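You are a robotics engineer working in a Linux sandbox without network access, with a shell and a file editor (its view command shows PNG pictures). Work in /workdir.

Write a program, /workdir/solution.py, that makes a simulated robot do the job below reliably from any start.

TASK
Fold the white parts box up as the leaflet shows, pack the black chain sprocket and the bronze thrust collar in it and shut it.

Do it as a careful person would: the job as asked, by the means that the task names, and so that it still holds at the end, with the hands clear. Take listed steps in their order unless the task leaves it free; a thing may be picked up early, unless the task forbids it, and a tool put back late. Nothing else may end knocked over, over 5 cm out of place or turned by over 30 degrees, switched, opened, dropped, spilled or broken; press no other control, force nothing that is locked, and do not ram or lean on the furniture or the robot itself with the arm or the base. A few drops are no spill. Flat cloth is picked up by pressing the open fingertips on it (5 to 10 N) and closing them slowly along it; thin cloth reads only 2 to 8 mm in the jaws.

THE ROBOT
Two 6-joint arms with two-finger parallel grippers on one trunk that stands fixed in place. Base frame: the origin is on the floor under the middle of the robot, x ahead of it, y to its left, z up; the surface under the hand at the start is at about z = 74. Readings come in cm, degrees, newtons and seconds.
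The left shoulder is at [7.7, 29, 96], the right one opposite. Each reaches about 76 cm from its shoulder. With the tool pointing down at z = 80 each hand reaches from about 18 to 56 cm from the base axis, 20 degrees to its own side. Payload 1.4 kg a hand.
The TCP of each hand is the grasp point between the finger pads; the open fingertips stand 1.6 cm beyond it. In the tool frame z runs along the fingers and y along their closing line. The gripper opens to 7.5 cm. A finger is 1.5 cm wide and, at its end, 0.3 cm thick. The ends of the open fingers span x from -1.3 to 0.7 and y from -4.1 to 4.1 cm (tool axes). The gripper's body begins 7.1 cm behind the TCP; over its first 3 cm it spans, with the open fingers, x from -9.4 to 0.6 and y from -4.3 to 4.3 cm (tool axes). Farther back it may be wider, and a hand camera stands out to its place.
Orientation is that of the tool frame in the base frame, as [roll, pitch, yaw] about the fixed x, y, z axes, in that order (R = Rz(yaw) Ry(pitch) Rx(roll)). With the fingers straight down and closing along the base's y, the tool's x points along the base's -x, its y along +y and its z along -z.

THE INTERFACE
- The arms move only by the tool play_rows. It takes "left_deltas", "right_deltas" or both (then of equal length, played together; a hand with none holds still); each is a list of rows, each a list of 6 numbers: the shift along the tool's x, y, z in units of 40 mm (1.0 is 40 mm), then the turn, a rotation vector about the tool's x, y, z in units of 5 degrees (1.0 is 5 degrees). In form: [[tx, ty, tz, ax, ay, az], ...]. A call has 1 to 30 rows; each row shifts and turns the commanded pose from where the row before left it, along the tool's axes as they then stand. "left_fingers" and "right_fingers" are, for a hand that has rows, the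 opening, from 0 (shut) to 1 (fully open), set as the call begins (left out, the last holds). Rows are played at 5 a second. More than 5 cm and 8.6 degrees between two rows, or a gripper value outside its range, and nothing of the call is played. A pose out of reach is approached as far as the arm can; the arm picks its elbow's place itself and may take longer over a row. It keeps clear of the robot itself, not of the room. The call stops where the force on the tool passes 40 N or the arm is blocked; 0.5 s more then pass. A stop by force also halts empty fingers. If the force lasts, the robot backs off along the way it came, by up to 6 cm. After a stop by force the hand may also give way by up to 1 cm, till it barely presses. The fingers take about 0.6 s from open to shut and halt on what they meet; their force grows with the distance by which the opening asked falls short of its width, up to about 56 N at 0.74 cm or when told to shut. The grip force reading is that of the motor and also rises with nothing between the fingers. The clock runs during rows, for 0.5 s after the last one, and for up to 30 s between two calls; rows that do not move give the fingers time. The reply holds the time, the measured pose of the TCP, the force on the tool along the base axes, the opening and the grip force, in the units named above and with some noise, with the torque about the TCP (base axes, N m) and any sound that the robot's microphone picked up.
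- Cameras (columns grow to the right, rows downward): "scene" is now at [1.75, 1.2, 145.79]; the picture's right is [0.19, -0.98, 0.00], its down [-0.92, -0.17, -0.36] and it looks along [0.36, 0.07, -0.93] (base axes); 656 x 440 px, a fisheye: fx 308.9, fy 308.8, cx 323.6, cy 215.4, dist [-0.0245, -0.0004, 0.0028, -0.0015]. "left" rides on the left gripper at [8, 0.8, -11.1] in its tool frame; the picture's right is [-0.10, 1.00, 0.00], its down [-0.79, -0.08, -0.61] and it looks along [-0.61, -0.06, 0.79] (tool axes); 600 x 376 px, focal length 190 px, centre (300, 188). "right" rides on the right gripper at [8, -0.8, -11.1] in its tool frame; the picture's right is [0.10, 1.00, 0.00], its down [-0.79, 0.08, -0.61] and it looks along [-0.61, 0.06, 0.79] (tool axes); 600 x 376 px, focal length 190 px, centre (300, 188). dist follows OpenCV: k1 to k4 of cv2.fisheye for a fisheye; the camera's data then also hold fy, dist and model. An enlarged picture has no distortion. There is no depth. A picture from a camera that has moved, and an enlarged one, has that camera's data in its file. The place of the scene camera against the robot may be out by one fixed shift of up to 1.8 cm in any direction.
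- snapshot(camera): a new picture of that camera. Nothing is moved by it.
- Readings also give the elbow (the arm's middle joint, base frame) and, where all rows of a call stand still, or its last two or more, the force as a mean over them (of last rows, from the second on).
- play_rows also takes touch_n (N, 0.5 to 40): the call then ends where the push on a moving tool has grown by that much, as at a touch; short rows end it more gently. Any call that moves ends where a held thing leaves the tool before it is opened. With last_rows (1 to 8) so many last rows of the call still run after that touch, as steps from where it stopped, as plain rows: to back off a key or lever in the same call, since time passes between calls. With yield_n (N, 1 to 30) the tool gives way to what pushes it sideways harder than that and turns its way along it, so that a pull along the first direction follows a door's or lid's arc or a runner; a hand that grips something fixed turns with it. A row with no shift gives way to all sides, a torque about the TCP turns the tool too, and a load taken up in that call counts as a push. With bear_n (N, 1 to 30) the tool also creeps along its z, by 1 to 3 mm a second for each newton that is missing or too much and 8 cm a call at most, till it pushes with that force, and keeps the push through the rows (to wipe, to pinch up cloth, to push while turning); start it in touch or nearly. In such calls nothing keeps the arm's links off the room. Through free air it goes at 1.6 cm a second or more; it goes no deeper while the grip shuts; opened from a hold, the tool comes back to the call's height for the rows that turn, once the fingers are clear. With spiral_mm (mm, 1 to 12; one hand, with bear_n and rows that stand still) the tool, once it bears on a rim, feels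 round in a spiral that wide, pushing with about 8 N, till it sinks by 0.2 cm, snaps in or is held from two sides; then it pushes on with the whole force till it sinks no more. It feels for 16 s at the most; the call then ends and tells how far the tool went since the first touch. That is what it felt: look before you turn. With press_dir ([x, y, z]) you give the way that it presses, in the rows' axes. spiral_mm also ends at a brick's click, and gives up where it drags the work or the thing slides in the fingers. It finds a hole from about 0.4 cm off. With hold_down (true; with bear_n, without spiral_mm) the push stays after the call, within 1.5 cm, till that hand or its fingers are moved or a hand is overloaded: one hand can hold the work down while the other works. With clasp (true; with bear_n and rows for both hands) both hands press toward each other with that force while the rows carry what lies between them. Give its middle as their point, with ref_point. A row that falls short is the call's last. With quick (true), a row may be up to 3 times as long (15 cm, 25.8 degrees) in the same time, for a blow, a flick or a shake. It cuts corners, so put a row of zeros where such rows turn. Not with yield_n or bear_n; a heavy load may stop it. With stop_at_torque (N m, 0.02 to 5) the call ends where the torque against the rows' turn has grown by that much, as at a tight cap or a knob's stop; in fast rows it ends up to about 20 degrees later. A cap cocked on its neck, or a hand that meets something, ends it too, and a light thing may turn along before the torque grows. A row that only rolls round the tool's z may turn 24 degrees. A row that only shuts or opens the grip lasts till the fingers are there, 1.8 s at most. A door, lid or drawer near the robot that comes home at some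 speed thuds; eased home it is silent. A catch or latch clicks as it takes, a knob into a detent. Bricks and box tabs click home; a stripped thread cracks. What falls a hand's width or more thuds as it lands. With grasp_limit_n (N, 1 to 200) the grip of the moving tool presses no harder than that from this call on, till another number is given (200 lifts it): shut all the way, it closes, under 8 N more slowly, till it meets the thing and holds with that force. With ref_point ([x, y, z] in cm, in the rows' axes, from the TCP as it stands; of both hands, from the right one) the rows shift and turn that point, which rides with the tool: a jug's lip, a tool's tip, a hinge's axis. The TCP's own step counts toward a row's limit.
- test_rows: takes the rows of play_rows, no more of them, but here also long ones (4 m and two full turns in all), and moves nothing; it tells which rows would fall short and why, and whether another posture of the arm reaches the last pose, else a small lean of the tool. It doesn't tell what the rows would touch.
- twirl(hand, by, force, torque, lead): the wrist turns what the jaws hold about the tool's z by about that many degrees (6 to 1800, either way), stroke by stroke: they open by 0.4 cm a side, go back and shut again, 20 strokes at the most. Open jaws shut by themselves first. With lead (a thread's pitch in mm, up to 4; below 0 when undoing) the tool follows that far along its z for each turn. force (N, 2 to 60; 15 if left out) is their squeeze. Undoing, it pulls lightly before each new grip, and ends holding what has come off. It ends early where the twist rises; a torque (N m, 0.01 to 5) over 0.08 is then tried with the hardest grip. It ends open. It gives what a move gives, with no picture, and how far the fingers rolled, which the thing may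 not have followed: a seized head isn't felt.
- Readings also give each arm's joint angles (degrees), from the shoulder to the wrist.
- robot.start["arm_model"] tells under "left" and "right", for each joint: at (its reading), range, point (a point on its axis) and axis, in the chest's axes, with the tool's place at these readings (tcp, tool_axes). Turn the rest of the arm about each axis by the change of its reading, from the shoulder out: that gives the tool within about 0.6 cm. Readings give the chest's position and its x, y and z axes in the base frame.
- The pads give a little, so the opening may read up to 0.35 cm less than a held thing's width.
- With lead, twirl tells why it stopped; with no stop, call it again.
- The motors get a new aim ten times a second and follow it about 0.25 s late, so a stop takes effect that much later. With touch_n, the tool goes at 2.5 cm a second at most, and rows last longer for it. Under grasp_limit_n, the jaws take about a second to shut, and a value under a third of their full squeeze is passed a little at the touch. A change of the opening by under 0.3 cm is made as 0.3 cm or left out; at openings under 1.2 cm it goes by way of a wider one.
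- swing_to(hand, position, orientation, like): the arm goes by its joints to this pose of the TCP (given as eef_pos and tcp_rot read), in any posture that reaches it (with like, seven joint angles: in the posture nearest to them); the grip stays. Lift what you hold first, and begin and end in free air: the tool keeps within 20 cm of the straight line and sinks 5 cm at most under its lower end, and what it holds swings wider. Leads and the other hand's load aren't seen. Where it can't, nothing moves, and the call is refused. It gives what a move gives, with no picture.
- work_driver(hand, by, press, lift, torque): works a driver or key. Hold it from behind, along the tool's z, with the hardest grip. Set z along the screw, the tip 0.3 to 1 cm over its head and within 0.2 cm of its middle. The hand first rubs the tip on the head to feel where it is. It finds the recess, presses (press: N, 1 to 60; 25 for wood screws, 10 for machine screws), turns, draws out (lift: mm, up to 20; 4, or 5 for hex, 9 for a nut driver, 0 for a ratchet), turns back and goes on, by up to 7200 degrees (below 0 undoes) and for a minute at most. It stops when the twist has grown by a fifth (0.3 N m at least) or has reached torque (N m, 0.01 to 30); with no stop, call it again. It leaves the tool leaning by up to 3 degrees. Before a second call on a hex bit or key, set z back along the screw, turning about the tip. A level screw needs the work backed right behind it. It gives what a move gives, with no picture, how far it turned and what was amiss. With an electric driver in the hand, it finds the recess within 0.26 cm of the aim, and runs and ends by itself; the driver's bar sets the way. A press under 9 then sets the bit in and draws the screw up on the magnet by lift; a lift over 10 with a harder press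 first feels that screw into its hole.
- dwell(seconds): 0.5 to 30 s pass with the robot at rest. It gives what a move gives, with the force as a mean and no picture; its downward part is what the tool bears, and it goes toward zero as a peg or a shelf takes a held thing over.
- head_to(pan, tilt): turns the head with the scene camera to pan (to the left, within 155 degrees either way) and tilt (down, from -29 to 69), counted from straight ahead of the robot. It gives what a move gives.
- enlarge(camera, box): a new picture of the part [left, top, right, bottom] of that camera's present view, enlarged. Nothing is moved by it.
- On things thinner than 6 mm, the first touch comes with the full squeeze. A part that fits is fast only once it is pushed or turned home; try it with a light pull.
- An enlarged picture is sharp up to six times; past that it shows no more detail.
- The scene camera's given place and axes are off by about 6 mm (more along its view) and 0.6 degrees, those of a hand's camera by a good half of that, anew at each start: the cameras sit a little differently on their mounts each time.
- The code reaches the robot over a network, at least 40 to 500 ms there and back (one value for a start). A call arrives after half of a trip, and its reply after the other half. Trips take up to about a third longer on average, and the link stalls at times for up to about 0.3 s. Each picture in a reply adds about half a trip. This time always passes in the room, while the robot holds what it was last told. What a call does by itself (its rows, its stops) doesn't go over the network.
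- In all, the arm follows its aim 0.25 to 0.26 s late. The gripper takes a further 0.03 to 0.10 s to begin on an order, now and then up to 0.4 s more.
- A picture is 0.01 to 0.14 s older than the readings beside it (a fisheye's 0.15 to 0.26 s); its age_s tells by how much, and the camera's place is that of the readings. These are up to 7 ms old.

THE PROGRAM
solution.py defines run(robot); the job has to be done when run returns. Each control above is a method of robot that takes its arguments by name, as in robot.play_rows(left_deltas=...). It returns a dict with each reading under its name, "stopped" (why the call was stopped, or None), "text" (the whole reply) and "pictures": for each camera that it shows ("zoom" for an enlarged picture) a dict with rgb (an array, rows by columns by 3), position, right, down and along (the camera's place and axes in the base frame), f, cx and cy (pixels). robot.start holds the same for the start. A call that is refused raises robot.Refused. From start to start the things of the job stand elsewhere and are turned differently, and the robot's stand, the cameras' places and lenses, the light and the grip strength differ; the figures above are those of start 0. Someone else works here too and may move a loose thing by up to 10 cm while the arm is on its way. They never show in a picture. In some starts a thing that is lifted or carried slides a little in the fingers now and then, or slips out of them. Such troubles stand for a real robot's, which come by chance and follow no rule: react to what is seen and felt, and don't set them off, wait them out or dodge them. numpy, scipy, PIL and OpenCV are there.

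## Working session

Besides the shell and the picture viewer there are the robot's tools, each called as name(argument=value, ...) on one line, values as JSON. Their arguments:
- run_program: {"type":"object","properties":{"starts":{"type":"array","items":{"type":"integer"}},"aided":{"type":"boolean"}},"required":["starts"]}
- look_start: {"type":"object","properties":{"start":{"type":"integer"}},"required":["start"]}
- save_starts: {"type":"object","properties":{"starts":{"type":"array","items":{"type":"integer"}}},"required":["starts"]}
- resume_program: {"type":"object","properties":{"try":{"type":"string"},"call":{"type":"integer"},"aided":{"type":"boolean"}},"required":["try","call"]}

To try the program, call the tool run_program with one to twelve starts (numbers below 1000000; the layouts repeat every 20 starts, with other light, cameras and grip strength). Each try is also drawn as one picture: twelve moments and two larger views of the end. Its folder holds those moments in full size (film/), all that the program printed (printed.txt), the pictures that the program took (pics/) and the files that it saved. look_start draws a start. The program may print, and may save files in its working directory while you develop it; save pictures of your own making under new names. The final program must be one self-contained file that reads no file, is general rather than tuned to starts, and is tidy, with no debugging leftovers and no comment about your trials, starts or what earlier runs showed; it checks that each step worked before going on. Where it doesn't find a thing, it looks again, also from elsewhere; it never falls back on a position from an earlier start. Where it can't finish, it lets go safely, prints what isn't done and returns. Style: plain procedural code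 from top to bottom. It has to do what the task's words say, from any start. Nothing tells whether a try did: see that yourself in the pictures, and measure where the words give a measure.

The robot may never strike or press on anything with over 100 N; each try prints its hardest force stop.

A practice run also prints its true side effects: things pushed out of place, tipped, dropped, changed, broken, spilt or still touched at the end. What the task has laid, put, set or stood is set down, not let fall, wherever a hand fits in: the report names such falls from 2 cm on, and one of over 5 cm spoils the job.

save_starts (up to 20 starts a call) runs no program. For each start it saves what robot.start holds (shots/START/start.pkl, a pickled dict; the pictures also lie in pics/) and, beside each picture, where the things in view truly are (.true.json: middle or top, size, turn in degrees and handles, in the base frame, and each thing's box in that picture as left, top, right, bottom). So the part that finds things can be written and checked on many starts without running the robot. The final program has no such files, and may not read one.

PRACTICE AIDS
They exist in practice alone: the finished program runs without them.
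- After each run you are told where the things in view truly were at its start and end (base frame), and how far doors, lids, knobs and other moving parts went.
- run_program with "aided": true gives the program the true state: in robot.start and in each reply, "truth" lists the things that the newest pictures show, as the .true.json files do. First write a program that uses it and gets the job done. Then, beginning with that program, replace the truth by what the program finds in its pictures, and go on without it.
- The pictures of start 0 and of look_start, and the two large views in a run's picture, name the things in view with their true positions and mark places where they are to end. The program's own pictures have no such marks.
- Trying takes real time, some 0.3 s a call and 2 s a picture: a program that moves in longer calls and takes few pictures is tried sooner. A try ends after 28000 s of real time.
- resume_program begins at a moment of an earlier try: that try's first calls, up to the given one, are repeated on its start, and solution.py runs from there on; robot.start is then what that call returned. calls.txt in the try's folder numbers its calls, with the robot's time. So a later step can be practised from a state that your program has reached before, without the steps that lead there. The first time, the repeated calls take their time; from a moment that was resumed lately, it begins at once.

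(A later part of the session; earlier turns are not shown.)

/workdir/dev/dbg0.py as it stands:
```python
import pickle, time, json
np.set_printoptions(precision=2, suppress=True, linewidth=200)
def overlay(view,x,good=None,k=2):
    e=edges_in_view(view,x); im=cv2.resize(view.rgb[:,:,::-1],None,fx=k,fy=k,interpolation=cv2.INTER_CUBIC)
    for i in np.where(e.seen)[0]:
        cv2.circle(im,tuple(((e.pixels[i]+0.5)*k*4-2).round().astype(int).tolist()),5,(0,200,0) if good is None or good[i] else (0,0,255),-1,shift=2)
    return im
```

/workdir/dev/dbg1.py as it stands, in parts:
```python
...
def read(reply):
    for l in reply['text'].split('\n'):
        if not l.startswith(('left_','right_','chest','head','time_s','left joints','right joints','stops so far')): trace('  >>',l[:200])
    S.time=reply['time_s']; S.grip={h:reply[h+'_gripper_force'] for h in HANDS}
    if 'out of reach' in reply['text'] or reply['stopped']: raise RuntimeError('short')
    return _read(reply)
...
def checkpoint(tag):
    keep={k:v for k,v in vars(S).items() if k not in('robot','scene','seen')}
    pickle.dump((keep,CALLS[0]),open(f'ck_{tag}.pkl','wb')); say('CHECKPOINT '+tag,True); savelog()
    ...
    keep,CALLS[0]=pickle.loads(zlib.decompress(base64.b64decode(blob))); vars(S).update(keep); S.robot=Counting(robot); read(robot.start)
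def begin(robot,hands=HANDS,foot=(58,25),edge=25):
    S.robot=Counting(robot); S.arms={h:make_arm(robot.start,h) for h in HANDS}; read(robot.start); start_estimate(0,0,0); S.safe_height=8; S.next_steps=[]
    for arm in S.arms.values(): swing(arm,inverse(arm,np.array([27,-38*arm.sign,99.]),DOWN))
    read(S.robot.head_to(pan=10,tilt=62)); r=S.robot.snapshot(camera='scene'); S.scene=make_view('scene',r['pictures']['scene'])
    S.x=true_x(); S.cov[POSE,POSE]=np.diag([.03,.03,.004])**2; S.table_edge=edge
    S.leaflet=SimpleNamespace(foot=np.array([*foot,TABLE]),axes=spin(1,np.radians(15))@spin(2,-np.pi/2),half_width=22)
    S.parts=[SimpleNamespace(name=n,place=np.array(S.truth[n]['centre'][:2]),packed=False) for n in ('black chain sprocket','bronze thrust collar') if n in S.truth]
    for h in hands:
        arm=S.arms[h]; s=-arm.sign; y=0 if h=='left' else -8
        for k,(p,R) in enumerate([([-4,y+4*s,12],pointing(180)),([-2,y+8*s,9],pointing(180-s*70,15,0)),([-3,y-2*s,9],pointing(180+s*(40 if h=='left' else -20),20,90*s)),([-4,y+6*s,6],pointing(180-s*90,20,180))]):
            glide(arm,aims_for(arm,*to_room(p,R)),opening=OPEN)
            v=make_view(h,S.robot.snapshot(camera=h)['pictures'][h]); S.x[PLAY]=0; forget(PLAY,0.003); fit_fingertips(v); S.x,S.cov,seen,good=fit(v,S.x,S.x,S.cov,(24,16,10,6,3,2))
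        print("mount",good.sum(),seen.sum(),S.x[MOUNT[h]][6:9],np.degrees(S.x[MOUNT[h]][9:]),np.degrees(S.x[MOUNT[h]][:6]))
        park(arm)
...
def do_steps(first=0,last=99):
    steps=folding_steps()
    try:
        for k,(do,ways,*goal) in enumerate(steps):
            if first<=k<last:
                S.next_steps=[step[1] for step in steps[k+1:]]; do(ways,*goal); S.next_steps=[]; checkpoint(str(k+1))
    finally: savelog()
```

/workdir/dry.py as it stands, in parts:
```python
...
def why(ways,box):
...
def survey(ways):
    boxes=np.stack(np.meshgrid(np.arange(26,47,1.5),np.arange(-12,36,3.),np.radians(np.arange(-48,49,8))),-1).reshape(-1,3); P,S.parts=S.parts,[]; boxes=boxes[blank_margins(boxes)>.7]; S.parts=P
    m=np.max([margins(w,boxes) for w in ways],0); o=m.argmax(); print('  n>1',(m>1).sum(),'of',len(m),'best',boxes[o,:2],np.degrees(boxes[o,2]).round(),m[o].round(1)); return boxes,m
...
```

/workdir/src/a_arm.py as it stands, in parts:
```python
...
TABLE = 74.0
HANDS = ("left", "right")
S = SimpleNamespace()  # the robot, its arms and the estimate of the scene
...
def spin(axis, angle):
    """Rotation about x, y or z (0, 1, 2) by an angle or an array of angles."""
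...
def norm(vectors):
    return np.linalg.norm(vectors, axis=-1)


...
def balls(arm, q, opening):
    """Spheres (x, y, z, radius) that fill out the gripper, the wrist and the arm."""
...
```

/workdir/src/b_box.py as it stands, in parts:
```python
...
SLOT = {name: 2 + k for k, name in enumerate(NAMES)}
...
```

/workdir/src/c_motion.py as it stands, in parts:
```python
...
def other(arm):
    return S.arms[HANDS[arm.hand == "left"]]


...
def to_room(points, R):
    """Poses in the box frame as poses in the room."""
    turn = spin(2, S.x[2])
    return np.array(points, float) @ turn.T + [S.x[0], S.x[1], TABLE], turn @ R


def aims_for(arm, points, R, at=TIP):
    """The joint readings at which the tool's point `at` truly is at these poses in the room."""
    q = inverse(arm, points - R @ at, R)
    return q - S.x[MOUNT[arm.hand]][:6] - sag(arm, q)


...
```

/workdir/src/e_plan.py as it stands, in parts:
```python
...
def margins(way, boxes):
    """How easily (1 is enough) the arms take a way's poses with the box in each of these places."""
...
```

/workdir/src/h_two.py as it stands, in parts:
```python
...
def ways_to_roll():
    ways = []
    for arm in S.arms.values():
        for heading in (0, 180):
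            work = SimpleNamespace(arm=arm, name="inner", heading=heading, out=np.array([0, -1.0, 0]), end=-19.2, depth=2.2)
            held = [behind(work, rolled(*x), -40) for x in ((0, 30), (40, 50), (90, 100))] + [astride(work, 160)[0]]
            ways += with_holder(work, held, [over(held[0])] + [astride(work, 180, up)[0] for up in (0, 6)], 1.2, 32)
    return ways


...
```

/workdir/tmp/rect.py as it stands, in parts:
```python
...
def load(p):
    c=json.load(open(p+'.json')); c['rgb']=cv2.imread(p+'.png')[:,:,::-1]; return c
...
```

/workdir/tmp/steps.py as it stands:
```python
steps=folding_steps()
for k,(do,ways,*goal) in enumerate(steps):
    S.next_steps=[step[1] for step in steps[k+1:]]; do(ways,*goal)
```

```bash
cd /workdir; cat > tmp/s1.py <<'EOF'
for s in (-1,1): S.x[SLOT['side',s]]=1.5
S.x[:3]=35,6,.1
ways=ways_to_roll(); why(ways,(35,6,6)); survey(ways); way=max(ways,key=lambda w:margins(w,S.x[None,:3])[0]); print(way.heading, way.hold[1][:,0])
for pose,h in zip(way.poses[0][1],way.poses[1][1]):
    a,b=way.arm,other(way.arm); c,r=balls(a,aims_for(a,*to_room(*pose)),3.5); d,_=balls(b,aims_for(b,*to_room(*h)),0)
    g=norm(c[:,None]-d)-r[:,None]-r; i,j=np.unravel_index(g.argmin(),g.shape); B=lambda p:(p-[*S.x[:2],TABLE])@spin(2,S.x[2])
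    print(pose[0],np.degrees(np.arccos(-pose[1][2,2])).round(),g.min().round(1),i,j,B(c[i]),B(d[j]))
EOF
python3 dry.py 0 "$(cat tmp/s1.py)"
```

```text
    r slack 27@6 J4 room 9.3 l slack 48@4 J3 room 4.9 gap [16.8 13.   5.   5.9 27.8  9.1  9.4]
    l slack -31@4 J4 room 1.9 r slack -25@4 J4 room 6.1 gap [-5.4 -4.2 -4.4  3.5 -4.3  0.2  2.6]
    l slack -31@4 J4 room 1.9 r slack -23@4 J4 room 1.8 gap [-5.2 -3.6 -4.8  2.  -4.5 -0.8  1.1]
    l slack -32@4 J4 room 4.3 r slack -25@4 J4 room 6.1 gap [-5.  -4.  -0.6  3.4 -4.7 -0.6  3.1]
  n>1 0 of 1332 best [41.  6.] 16.0 0.6
180 [-1.  0. -0.]
[  0.  -17.7   0.7] 40.0 16.8 0 1 [  0.4 -16.5   2.9] [-1.6  1.1  1.2]
[  0.  -12.5   7.3] 40.0 13.0 0 26 [  0.3 -11.2   9.5] [ 1.4  3.6 11.3]
[ 0.  -4.   5.7] 40.0 5.0 0 9 [ 0.3 -2.6  8.1] [0.5 3.2 5.5]
[ 0.  -6.8  2.7] 10.0 5.9 0 5 [ 0.4 -4.8  4.3] [0.4 2.1 3.2]
[ -0.  -23.8   8. ] 40.0 27.8 0 1 [  0.2 -22.6  10.1] [-1.8  6.   8.8]
[ 0.  -7.3  2.5] 0.0 9.1 12 1 [ 0.8 -4.2 11.1] [-1.8  6.   8.8]
[ 0.  -7.3  8.5] 0.0 9.4 25 20 [ 5.8 -3.9 19.8] [ 6.3  8.5 19. ]
```

```bash
cd /workdir; sed -i 's/held = \[behind(work, rolled(\*x), -40) for/held = [behind(work, rolled(*x), -40, 3.5) for/' src/h_two.py; for n in 0 3 13; do python3 dry.py $n 2>&1 | cut -c1-120| grep -v TIGHT | tr '\n' ';'; echo; done
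python3 - <<'EOF'
s=open('/workdir/dev/dbg1.py').read()
s=s.replace("def begin(robot,hands=HANDS,foot=(58,25),edge=25):","def begin(robot,hands=HANDS,foot=(58,25),edge=25):\n    global T0; T0=time.time()")
open('/workdir/dev/dbg1.py','w').write(s)
EOF
cat <<'EOF' | ./b.sh
def run(robot):
    begin(robot,foot=(62,25)); checkpoint('0'); do_steps(0,3); print('real',T0%10000,time.time()-T0)
EOF
```

```text
24s 9 fold_flap inner l cpu 0.1;  drag l to [36.5 15. ] 14.0;99s 41 fold_flap ('side', 1) l cpu 0.8;158s 65 fold_flap ('side', -1) l cpu 0.1;197s 80 fold_ear ('ear', -1, -1) r cpu 0.1;  drag l to [35.  6.] 6.0;256s 104 fold_ear ('ear', 1, -1) r cpu 1.1;296s 119 fold_ear ('ear', -1, 1) l cpu 0.1;333s 133 fold_ear ('ear', 1, 1) l cpu 0.1;373s 152 roll_front inner r cpu 0.1;438s 178 fold_flap ('wing', 1) l cpu 0.2;  drag l to [38.  6.] 6.0;510s 209 fold_flap ('wing', -1) l cpu 0.9;569s 233 fold_flap flap l cpu 0.2;
  drag l to [36.5 21. ] 9.0;39s 16 fold_flap inner l cpu 0.4;101s 41 fold_flap ('side', 1) l cpu 0.1;160s 65 fold_flap ('side', -1) l cpu 0.1;  drag l to [38.  3.] 1.0;217s 88 fold_ear ('ear', -1, -1) r cpu 0.6;252s 102 fold_ear ('ear', 1, -1) r cpu 0.1;293s 117 fold_ear ('ear', -1, 1) l cpu 0.1;329s 131 fold_ear ('ear', 1, 1) l cpu 0.1;369s 150 roll_front inner r cpu 0.1;433s 176 fold_flap ('wing', 1) l cpu 0.1;492s 200 fold_flap ('wing', -1) l cpu 0.1;552s 224 fold_flap flap l cpu 0.1;
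23s 9 fold_flap inner l cpu 0.0;84s 34 fold_flap ('side', 1) l cpu 0.1;  drag l to [36.5 15. ] 12.0;159s 65 fold_flap ('side', -1) l cpu 0.5;198s 80 fold_ear ('ear', -1, -1) r cpu 0.1;  drag l to [32. 12.] -4.0;256s 104 fold_ear ('ear', 1, -1) r cpu 0.7;297s 119 fold_ear ('ear', -1, 1) l cpu 0.1;334s 133 fold_ear ('ear', 1, 1) l cpu 0.1;374s 152 roll_front inner r cpu 0.1;438s 178 fold_flap ('wing', 1) l cpu 0.1;  drag l to [35. 12.] -4.0;513s 209 fold_flap ('wing', -1) l cpu 0.7;572s 233 fold_flap flap l cpu 0.1;
```

run_program(starts=[0,3], aided=true)

```text
start 0: the program crashed; ended at 27 s after 16 calls; force stops 0; side effects: none; picture: runs/035_start0/film.png
truly, at the start (base frame, cm): white parts box middle [39.0, 14.9, 74.1], turned 6.0 degrees; black chain sprocket middle [40.5, -20.7, 74.8], turned -58.0 degrees; white parts box inside top [39.0, 15.1, 74.3], turned 6.0 degrees; bronze thrust collar middle [61.5, -8.5, 74.8], turned -108.0 degrees; white parts box left side middle [28.7, 13.7, 74.1], turned to -0.0 degrees (shut 90.0, open 0.0); white parts box inner wall middle [40.9, -1.6, 74.1], turned to -0.0 degrees (shut 90.0, open 0.0); white parts box left front ear middle [29.8, 3.5, 74.1], turned to -0.0 degrees (shut 90.0, open 0.0); white parts box wall top middle [40.5, 1.5, 74.1], turned to -0.0 degrees (shut 90.0, open 0.0); white parts box left back ear middle [27.6, 23.9, 74.1], turned to 0.0 degrees (shut 90.0, open 0.0); white parts box front wall middle [40.2, 4.5, 74.1], turned to -0.0 degrees (shut 90.0, open 0.0); white parts box back wall middle [37.9, 25.3, 74.1], turned to -0.0 degrees (shut 90.0, open 0.0); white parts box right side middle [49.4, 16.0, 74.1], turned to -0.0 degrees (shut 90.0, open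 0.0); white parts box right front ear middle [50.5, 5.8, 74.1], turned to -0.0 degrees (shut 90.0, open 0.0); white parts box left lid wing middle [27.5, 34.4, 74.1], turned to 0.0 degrees (shut 90.0, open 0.0); white parts box right back ear middle [48.2, 26.2, 74.1], turned to 0.0 degrees (shut 90.0, open 0.0); white parts box lid middle [36.8, 35.1, 74.1], turned to 0.0 degrees (shut 90.0, open 0.0)
truly, at the end (base frame, cm): white parts box middle [39.0, 14.9, 74.1], turned 6.0 degrees; black chain sprocket middle [40.5, -20.7, 74.8], turned -58.0 degrees; white parts box inside top [39.0, 15.1, 74.3], turned 6.0 degrees; bronze thrust collar middle [61.5, -8.5, 74.8], turned -108.0 degrees; white parts box front wall middle [40.2, 4.5, 74.1], turned to -0.0 degrees (shut 90.0, open 0.0); white parts box wall top middle [40.5, 1.5, 74.1], turned to -0.0 degrees (shut 90.0, open 0.0); white parts box left front ear middle [29.8, 3.5, 74.1], turned to -0.0 degrees (shut 90.0, open 0.0); white parts box inner wall middle [40.9, -1.6, 74.1], turned to -0.0 degrees (shut 90.0, open 0.0); white parts box left side middle [28.7, 13.7, 74.1], turned to -0.0 degrees (shut 90.0, open 0.0); white parts box right front ear middle [50.5, 5.8, 74.1], turned to -0.0 degrees (shut 90.0, open 0.0); white parts box right side middle [49.4, 16.0, 74.1], turned to -0.0 degrees (shut 90.0, open 0.0); white parts box back wall middle [37.9, 25.3, 74.1], turned to -0.0 degrees (shut 90.0, open 0.0); white parts box left lid wing middle [27.5, 34.4, 74.1], turned to 0.0 degrees (shut 90.0, open 0.0); white parts box left back ear middle [27.6, 23.9, 74.1], turned to 0.0 degrees (shut 90.0, open 0.0); white parts box lid flap middle [35.7, 44.5, 74.1], turned to 0.0 degrees (shut 90.0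, open 0.0); white parts box lid middle [36.8, 35.1, 74.1], turned to 0.0 degrees (shut 90.0, open 0.0)
truly, parts that move: white parts box left side turns from 90 (shut) to 0 (open) degrees: -0 at the start, -0 to -0 on the way, -0 at the end; white parts box inner wall turns from 90 (shut) to 0 (open) degrees: -0 at the start, -0 to -0 on the way, -0 at the end; white parts box left front ear turns from 90 (shut) to 0 (open) degrees: -0 at the start, -0 to -0 on the way, -0 at the end; white parts box wall top turns from 90 (shut) to 0 (open) degrees: -0 at the start, -0 to -0 on the way, -0 at the end; white parts box left back ear turns from 90 (shut) to 0 (open) degrees: 0 at the start, 0 to 0 on the way, 0 at the end; white parts box front wall turns from 90 (shut) to 0 (open) degrees: -0 at the start, -0 to -0 on the way, -0 at the end; white parts box back wall turns from 90 (shut) to 0 (open) degrees: -0 at the start, -0 to -0 on the way, -0 at the end; white parts box right side turns from 90 (shut) to 0 (open) degrees: -0 at the start, -0 to -0 on the way, -0 at the end
mount 65 71 [ 0.22  0.47 -0.24] [-0.1  -0.39 -0.33] [ 1.   -2.69  1.4  -1.55  1.83  0.39]
Traceback (most recent call last):
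  File "solution.py", line 1134, in run
    begin(robot,foot=(62,25)); checkpoint('0'); do_steps(0,3); print('real',T0%10000,time.time()-T0)
    ~~~~~^^^^^^^^^^^^^^^^^^^^
  File "solution.py", line 1114, in begin
    glide(arm,aims_for(arm,*to_room(p,R)),opening=OPEN)
    ~~~~~^^^^^^^^^^^^^^^^^^^^^^^^^^^^^^^^^^^^^^^^^^^^^^
  File "solution.py", line 347, in glide
    return play(arm, list(np.linspace(arm.aim, aim, count + 1)[1:]) + [aim], force=np.zeros(3), **options)
  File "solution.py", line 1072, in play
    r=_play(arm,aims,**k); f=sys._getframe(1)
  File "solution.py", line 291, in play
    raise Failed(f"a pose is out of the {arm.hand} arm's reach")
<run_path>.Failed: a pose is out of the right arm's reach

start 3: the program crashed; ended at 26 s after 16 calls; force stops 0; side effects: none; picture: runs/035_start3/film.png
truly, at the start (base frame, cm): white parts box middle [38.8, 12.5, 74.1], turned 9.0 degrees; black chain sprocket middle [24.8, -1.0, 74.8], turned -110.0 degrees; white parts box inside top [38.7, 12.7, 74.3], turned 9.0 degrees; bronze thrust collar middle [42.0, -20.7, 74.8], turned -63.0 degrees; white parts box back wall middle [37.1, 22.8, 74.1], turned to -0.0 degrees (shut 90.0, open 0.0); white parts box left back ear middle [26.8, 20.9, 74.1], turned to 0.0 degrees (shut 90.0, open 0.0); white parts box lid middle [35.4, 32.6, 74.1], turned to 0.0 degrees (shut 90.0, open 0.0); white parts box left side middle [28.5, 10.8, 74.1], turned to -0.0 degrees (shut 90.0, open 0.0); white parts box left lid wing middle [26.2, 31.4, 74.1], turned to 0.0 degrees (shut 90.0, open 0.0); white parts box right back ear middle [47.3, 24.3, 74.1], turned to 0.0 degrees (shut 90.0, open 0.0); white parts box right lid wing middle [44.6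, 34.4, 74.1], turned to 0.0 degrees (shut 90.0, open 0.0); white parts box right side middle [49.0, 14.2, 74.1], turned to -0.0 degrees (shut 90.0, open 0.0); white parts box lid flap middle [33.9, 41.9, 74.1], turned to 0.0 degrees (shut 90.0, open 0.0); white parts box front wall middle [40.5, 2.2, 74.1], turned to -0.0 degrees (shut 90.0, open 0.0); white parts box left front ear middle [30.2, 0.7, 74.1], turned to -0.0 degrees (shut 90.0, open 0.0); white parts box wall top middle [41.0, -0.8, 74.1], turned to -0.0 degrees (shut 90.0, open 0.0)
truly, at the end (base frame, cm): white parts box middle [38.8, 12.5, 74.1], turned 9.0 degrees; black chain sprocket middle [24.8, -1.0, 74.8], turned -110.0 degrees; white parts box inside top [38.7, 12.7, 74.3], turned 9.0 degrees; bronze thrust collar middle [42.0, -20.7, 74.8], turned -63.0 degrees; white parts box front wall middle [40.5, 2.2, 74.1], turned to -0.0 degrees (shut 90.0, open 0.0); white parts box wall top middle [41.0, -0.8, 74.1], turned to -0.0 degrees (shut 90.0, open 0.0); white parts box inner wall middle [41.5, -3.8, 74.1], turned to -0.0 degrees (shut 90.0, open 0.0); white parts box left front ear middle [30.2, 0.7, 74.1], turned to -0.0 degrees (shut 90.0, open 0.0); white parts box left side middle [28.5, 10.8, 74.1], turned to -0.0 degrees (shut 90.0, open 0.0); white parts box right front ear middle [50.7, 4.1, 74.1], turned to -0.0 degrees (shut 90.0, open 0.0); white parts box right side middle [49.0, 14.2, 74.1], turned to -0.0 degrees (shut 90.0, open 0.0); white parts box lid flap middle [33.9, 41.9, 74.1], turned to 0.0 degrees (shut 90.0, open 0.0); white parts box left lid wing middle [26.2, 31.4, 74.1], turned to 0.0 degrees (shut 90.0, open 0.0); white parts box back wall middle [37.1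, 22.8, 74.1], turned to -0.0 degrees (shut 90.0, open 0.0); white parts box left back ear middle [26.8, 20.9, 74.1], turned to 0.0 degrees (shut 90.0, open 0.0); white parts box lid middle [35.4, 32.6, 74.1], turned to 0.0 degrees (shut 90.0, open 0.0)
truly, parts that move: white parts box back wall turns from 90 (shut) to 0 (open) degrees: -0 at the start, -0 to -0 on the way, -0 at the end; white parts box left back ear turns from 90 (shut) to 0 (open) degrees: 0 at the start, 0 to 0 on the way, 0 at the end; white parts box lid turns from 90 (shut) to 0 (open) degrees: 0 at the start, 0 to 0 on the way, 0 at the end; white parts box left side turns from 90 (shut) to 0 (open) degrees: -0 at the start, -0 to -0 on the way, -0 at the end; white parts box left lid wing turns from 90 (shut) to 0 (open) degrees: 0 at the start, 0 to 0 on the way, 0 at the end; white parts box right back ear turns from 90 (shut) to 0 (open) degrees: 0 at the start, 0 to 0 on the way, 0 at the end; white parts box right lid wing turns from 90 (shut) to 0 (open) degrees: 0 at the start, 0 to 0 on the way, 0 at the end; white parts box right side turns from 90 (shut) to 0 (open) degrees: -0 at the start, -0 to -0 on the way, -0 at the end
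mount 39 72 [0.02 0.19 0.19] [-0.25  0.16 -0.38] [-0.9  -0.11 -1.37  2.06 -0.67 -1.61]
Traceback (most recent call last):
  File "solution.py", line 1134, in run
    begin(robot,foot=(62,25)); checkpoint('0'); do_steps(0,3); print('real',T0%10000,time.time()-T0)
    ~~~~~^^^^^^^^^^^^^^^^^^^^
  File "solution.py", line 1114, in begin
    glide(arm,aims_for(arm,*to_room(p,R)),opening=OPEN)
    ~~~~~^^^^^^^^^^^^^^^^^^^^^^^^^^^^^^^^^^^^^^^^^^^^^^
  File "solution.py", line 347, in glide
    return play(arm, list(np.linspace(arm.aim, aim, count + 1)[1:]) + [aim], force=np.zeros(3), **options)
  File "solution.py", line 1072, in play
    r=_play(arm,aims,**k); f=sys._getframe(1)
  File "solution.py", line 291, in play
    raise Failed(f"a pose is out of the {arm.hand} arm's reach")
<run_path>.Failed: a pose is out of the right arm's reach
```

```bash
cd /workdir; ls -l --time-style=full-iso runs/035_start*/ | cut -c30- | head -24; cat tmp/top.py; ls runs/035_start0/pics; python3 -c "
import json;T=json.load(open('shots/3/pics/000_right.true.json'));print([t for t in T['things'] if 'box' not in t['name']][:2]); print({k:v for k,v in T.items() if k!='things'})"
```

```text
294 1970-01-01 00:00:00.000000000 +0000 calls.txt
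096 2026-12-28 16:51:39.382044486 +0000 film
903 1970-01-01 00:00:00.000000000 +0000 film.png
096 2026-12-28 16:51:28.120764153 +0000 pics
065 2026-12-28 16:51:28.226044486 +0000 printed.txt
490 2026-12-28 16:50:28.102475307 +0000 solution.py
713 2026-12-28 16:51:26.470044486 +0000 trace.txt



293 1970-01-01 00:00:00.000000000 +0000 calls.txt
096 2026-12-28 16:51:42.582044486 +0000 film
103 1970-01-01 00:00:00.000000000 +0000 film.png
096 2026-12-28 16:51:30.686006361 +0000 pics
062 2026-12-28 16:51:30.798044486 +0000 printed.txt
490 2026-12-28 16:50:31.900814673 +0000 solution.py
710 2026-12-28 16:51:29.006044486 +0000 trace.txt
exec(open('dev/k0.py').read()); exec(open('dev/v0.py').read())
ims=[];s=2.6
for i in range(20):
    d=pickle.load(open(f'shots/{i}/start.pkl','rb')); c=camera(d['pictures']['scene'])
    X,Y=np.meshgrid(np.arange(100,0,-1/s),np.arange(65,-50,-1/s),indexing='ij')
    q=project(c,np.stack([X,Y,0*X+74],-1)).astype(np.float32)
    im=cv2.remap(c['rgb'],q[...,0],q[...,1],cv2.INTER_LINEAR)[:,:,::-1].copy()
    for x in (20,40,60,80): cv2.line(im,(0,int((100-x)*s)),(999,int((100-x)*s)),(0,255,255))
    for y in (-30,0,30): cv2.line(im,(int((65-y)*s),0),(int((65-y)*s),999),(0,255,255))
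    cv2.putText(im,str(i),(3,20),0,.7,(0,0,255),2); ims.append(im)
cv2.imwrite('tmp/a.png',np.vstack([np.hstack(ims[r*5:r*5+5]) for r in range(4)]))
000_left.json
000_left.png
000_right.json
000_right.png
000_scene.json
000_scene.png
004_scene.json
004_scene.png
006_left.json
006_left.png
009_left.json
009_left.png
011_left.json
011_left.png
014_left.json
014_left.png
019_right.json
019_right.png
[{'name': 'black chain sprocket', 'centre': [24.8, -1.0, 74.8], 'size': [5.4, 5.4, 1.6], 'yaw': -110.0, 'tilt': 0, 'foot_top_z': [74.0, 75.6]}, {'name': 'bronze thrust collar', 'centre': [42.0, -20.7, 74.8], 'size': [5.2, 5.2, 1.6], 'yaw': -63.0, 'tilt': 0, 'foot_top_z': [74.0, 75.6], 'box': [447, 140, 482, 166]}]
{'time_s': 0.0}
```

```bash
cd /workdir; ls; ls src dev runs tmp; wc -l src/*.py dev/*.py; cat b.sh
```

```text
b.sh
ck.py
dev
dry.py
mont.py
pics
runs
shots
solution.py
src
start0
tmp
trace.txt
dev:
col.py
dbg0.py
dbg1.py
k0.py
k1.py
v0.py
x0.py

runs:
002_start1
003_start1
004_start1
005_start1
006_start1
007_start19
008_start19
009_start6
010_start6
011_start6
012_start6
013_start6
014_start6
015_start6
016_start6
017_start6
018_start6
019_start6
020_start6
021_start6
022_start6
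023_start0
024_start1
024_start6
025_start0
026_start0
026_start13
027_start0
028_start0
029_start0
030_start0
031_start0
032_start0
033_start0
034_start0
035_start0
035_start3

src:
a_arm.py
b_box.py
c_motion.py
d_vision.py
e_plan.py
f_look.py
g_fold.py
h_two.py
m_steps.py

tmp:
a.png
an.py
an2.py
an3.py
an4.py
an5.py
an6.py
cal.pkl
cal1.py
cal2.py
fitout.py
g.py
g_fold_sweep.py
lay.py
m0.png
m1.png
old_fold.py
ops1.py
ops2.py
ops3.py
ops4.py
r.py
rect.py
s1.py
steps.py
t1.py
t2.py
t3.py
t4.py
t5.py
t6.py
t7.py
top.py
v1.py
x1.py
  131 src/a_arm.py
   93 src/b_box.py
  160 src/c_motion.py
  262 src/d_vision.py
   86 src/e_plan.py
    7 src/f_look.py
  127 src/g_fold.py
  142 src/h_two.py
   10 src/m_steps.py
   21 dev/col.py
    7 dev/dbg0.py
  107 dev/dbg1.py
   34 dev/k0.py
   82 dev/k1.py
   54 dev/v0.py
   46 dev/x0.py
 1369 total
#!/bin/bash
# dev build: all parts + debugging aids + stdin
cd /workdir; cat src/[a-y]_*.py dev/dbg0.py dev/dbg1.py - > solution.py
```

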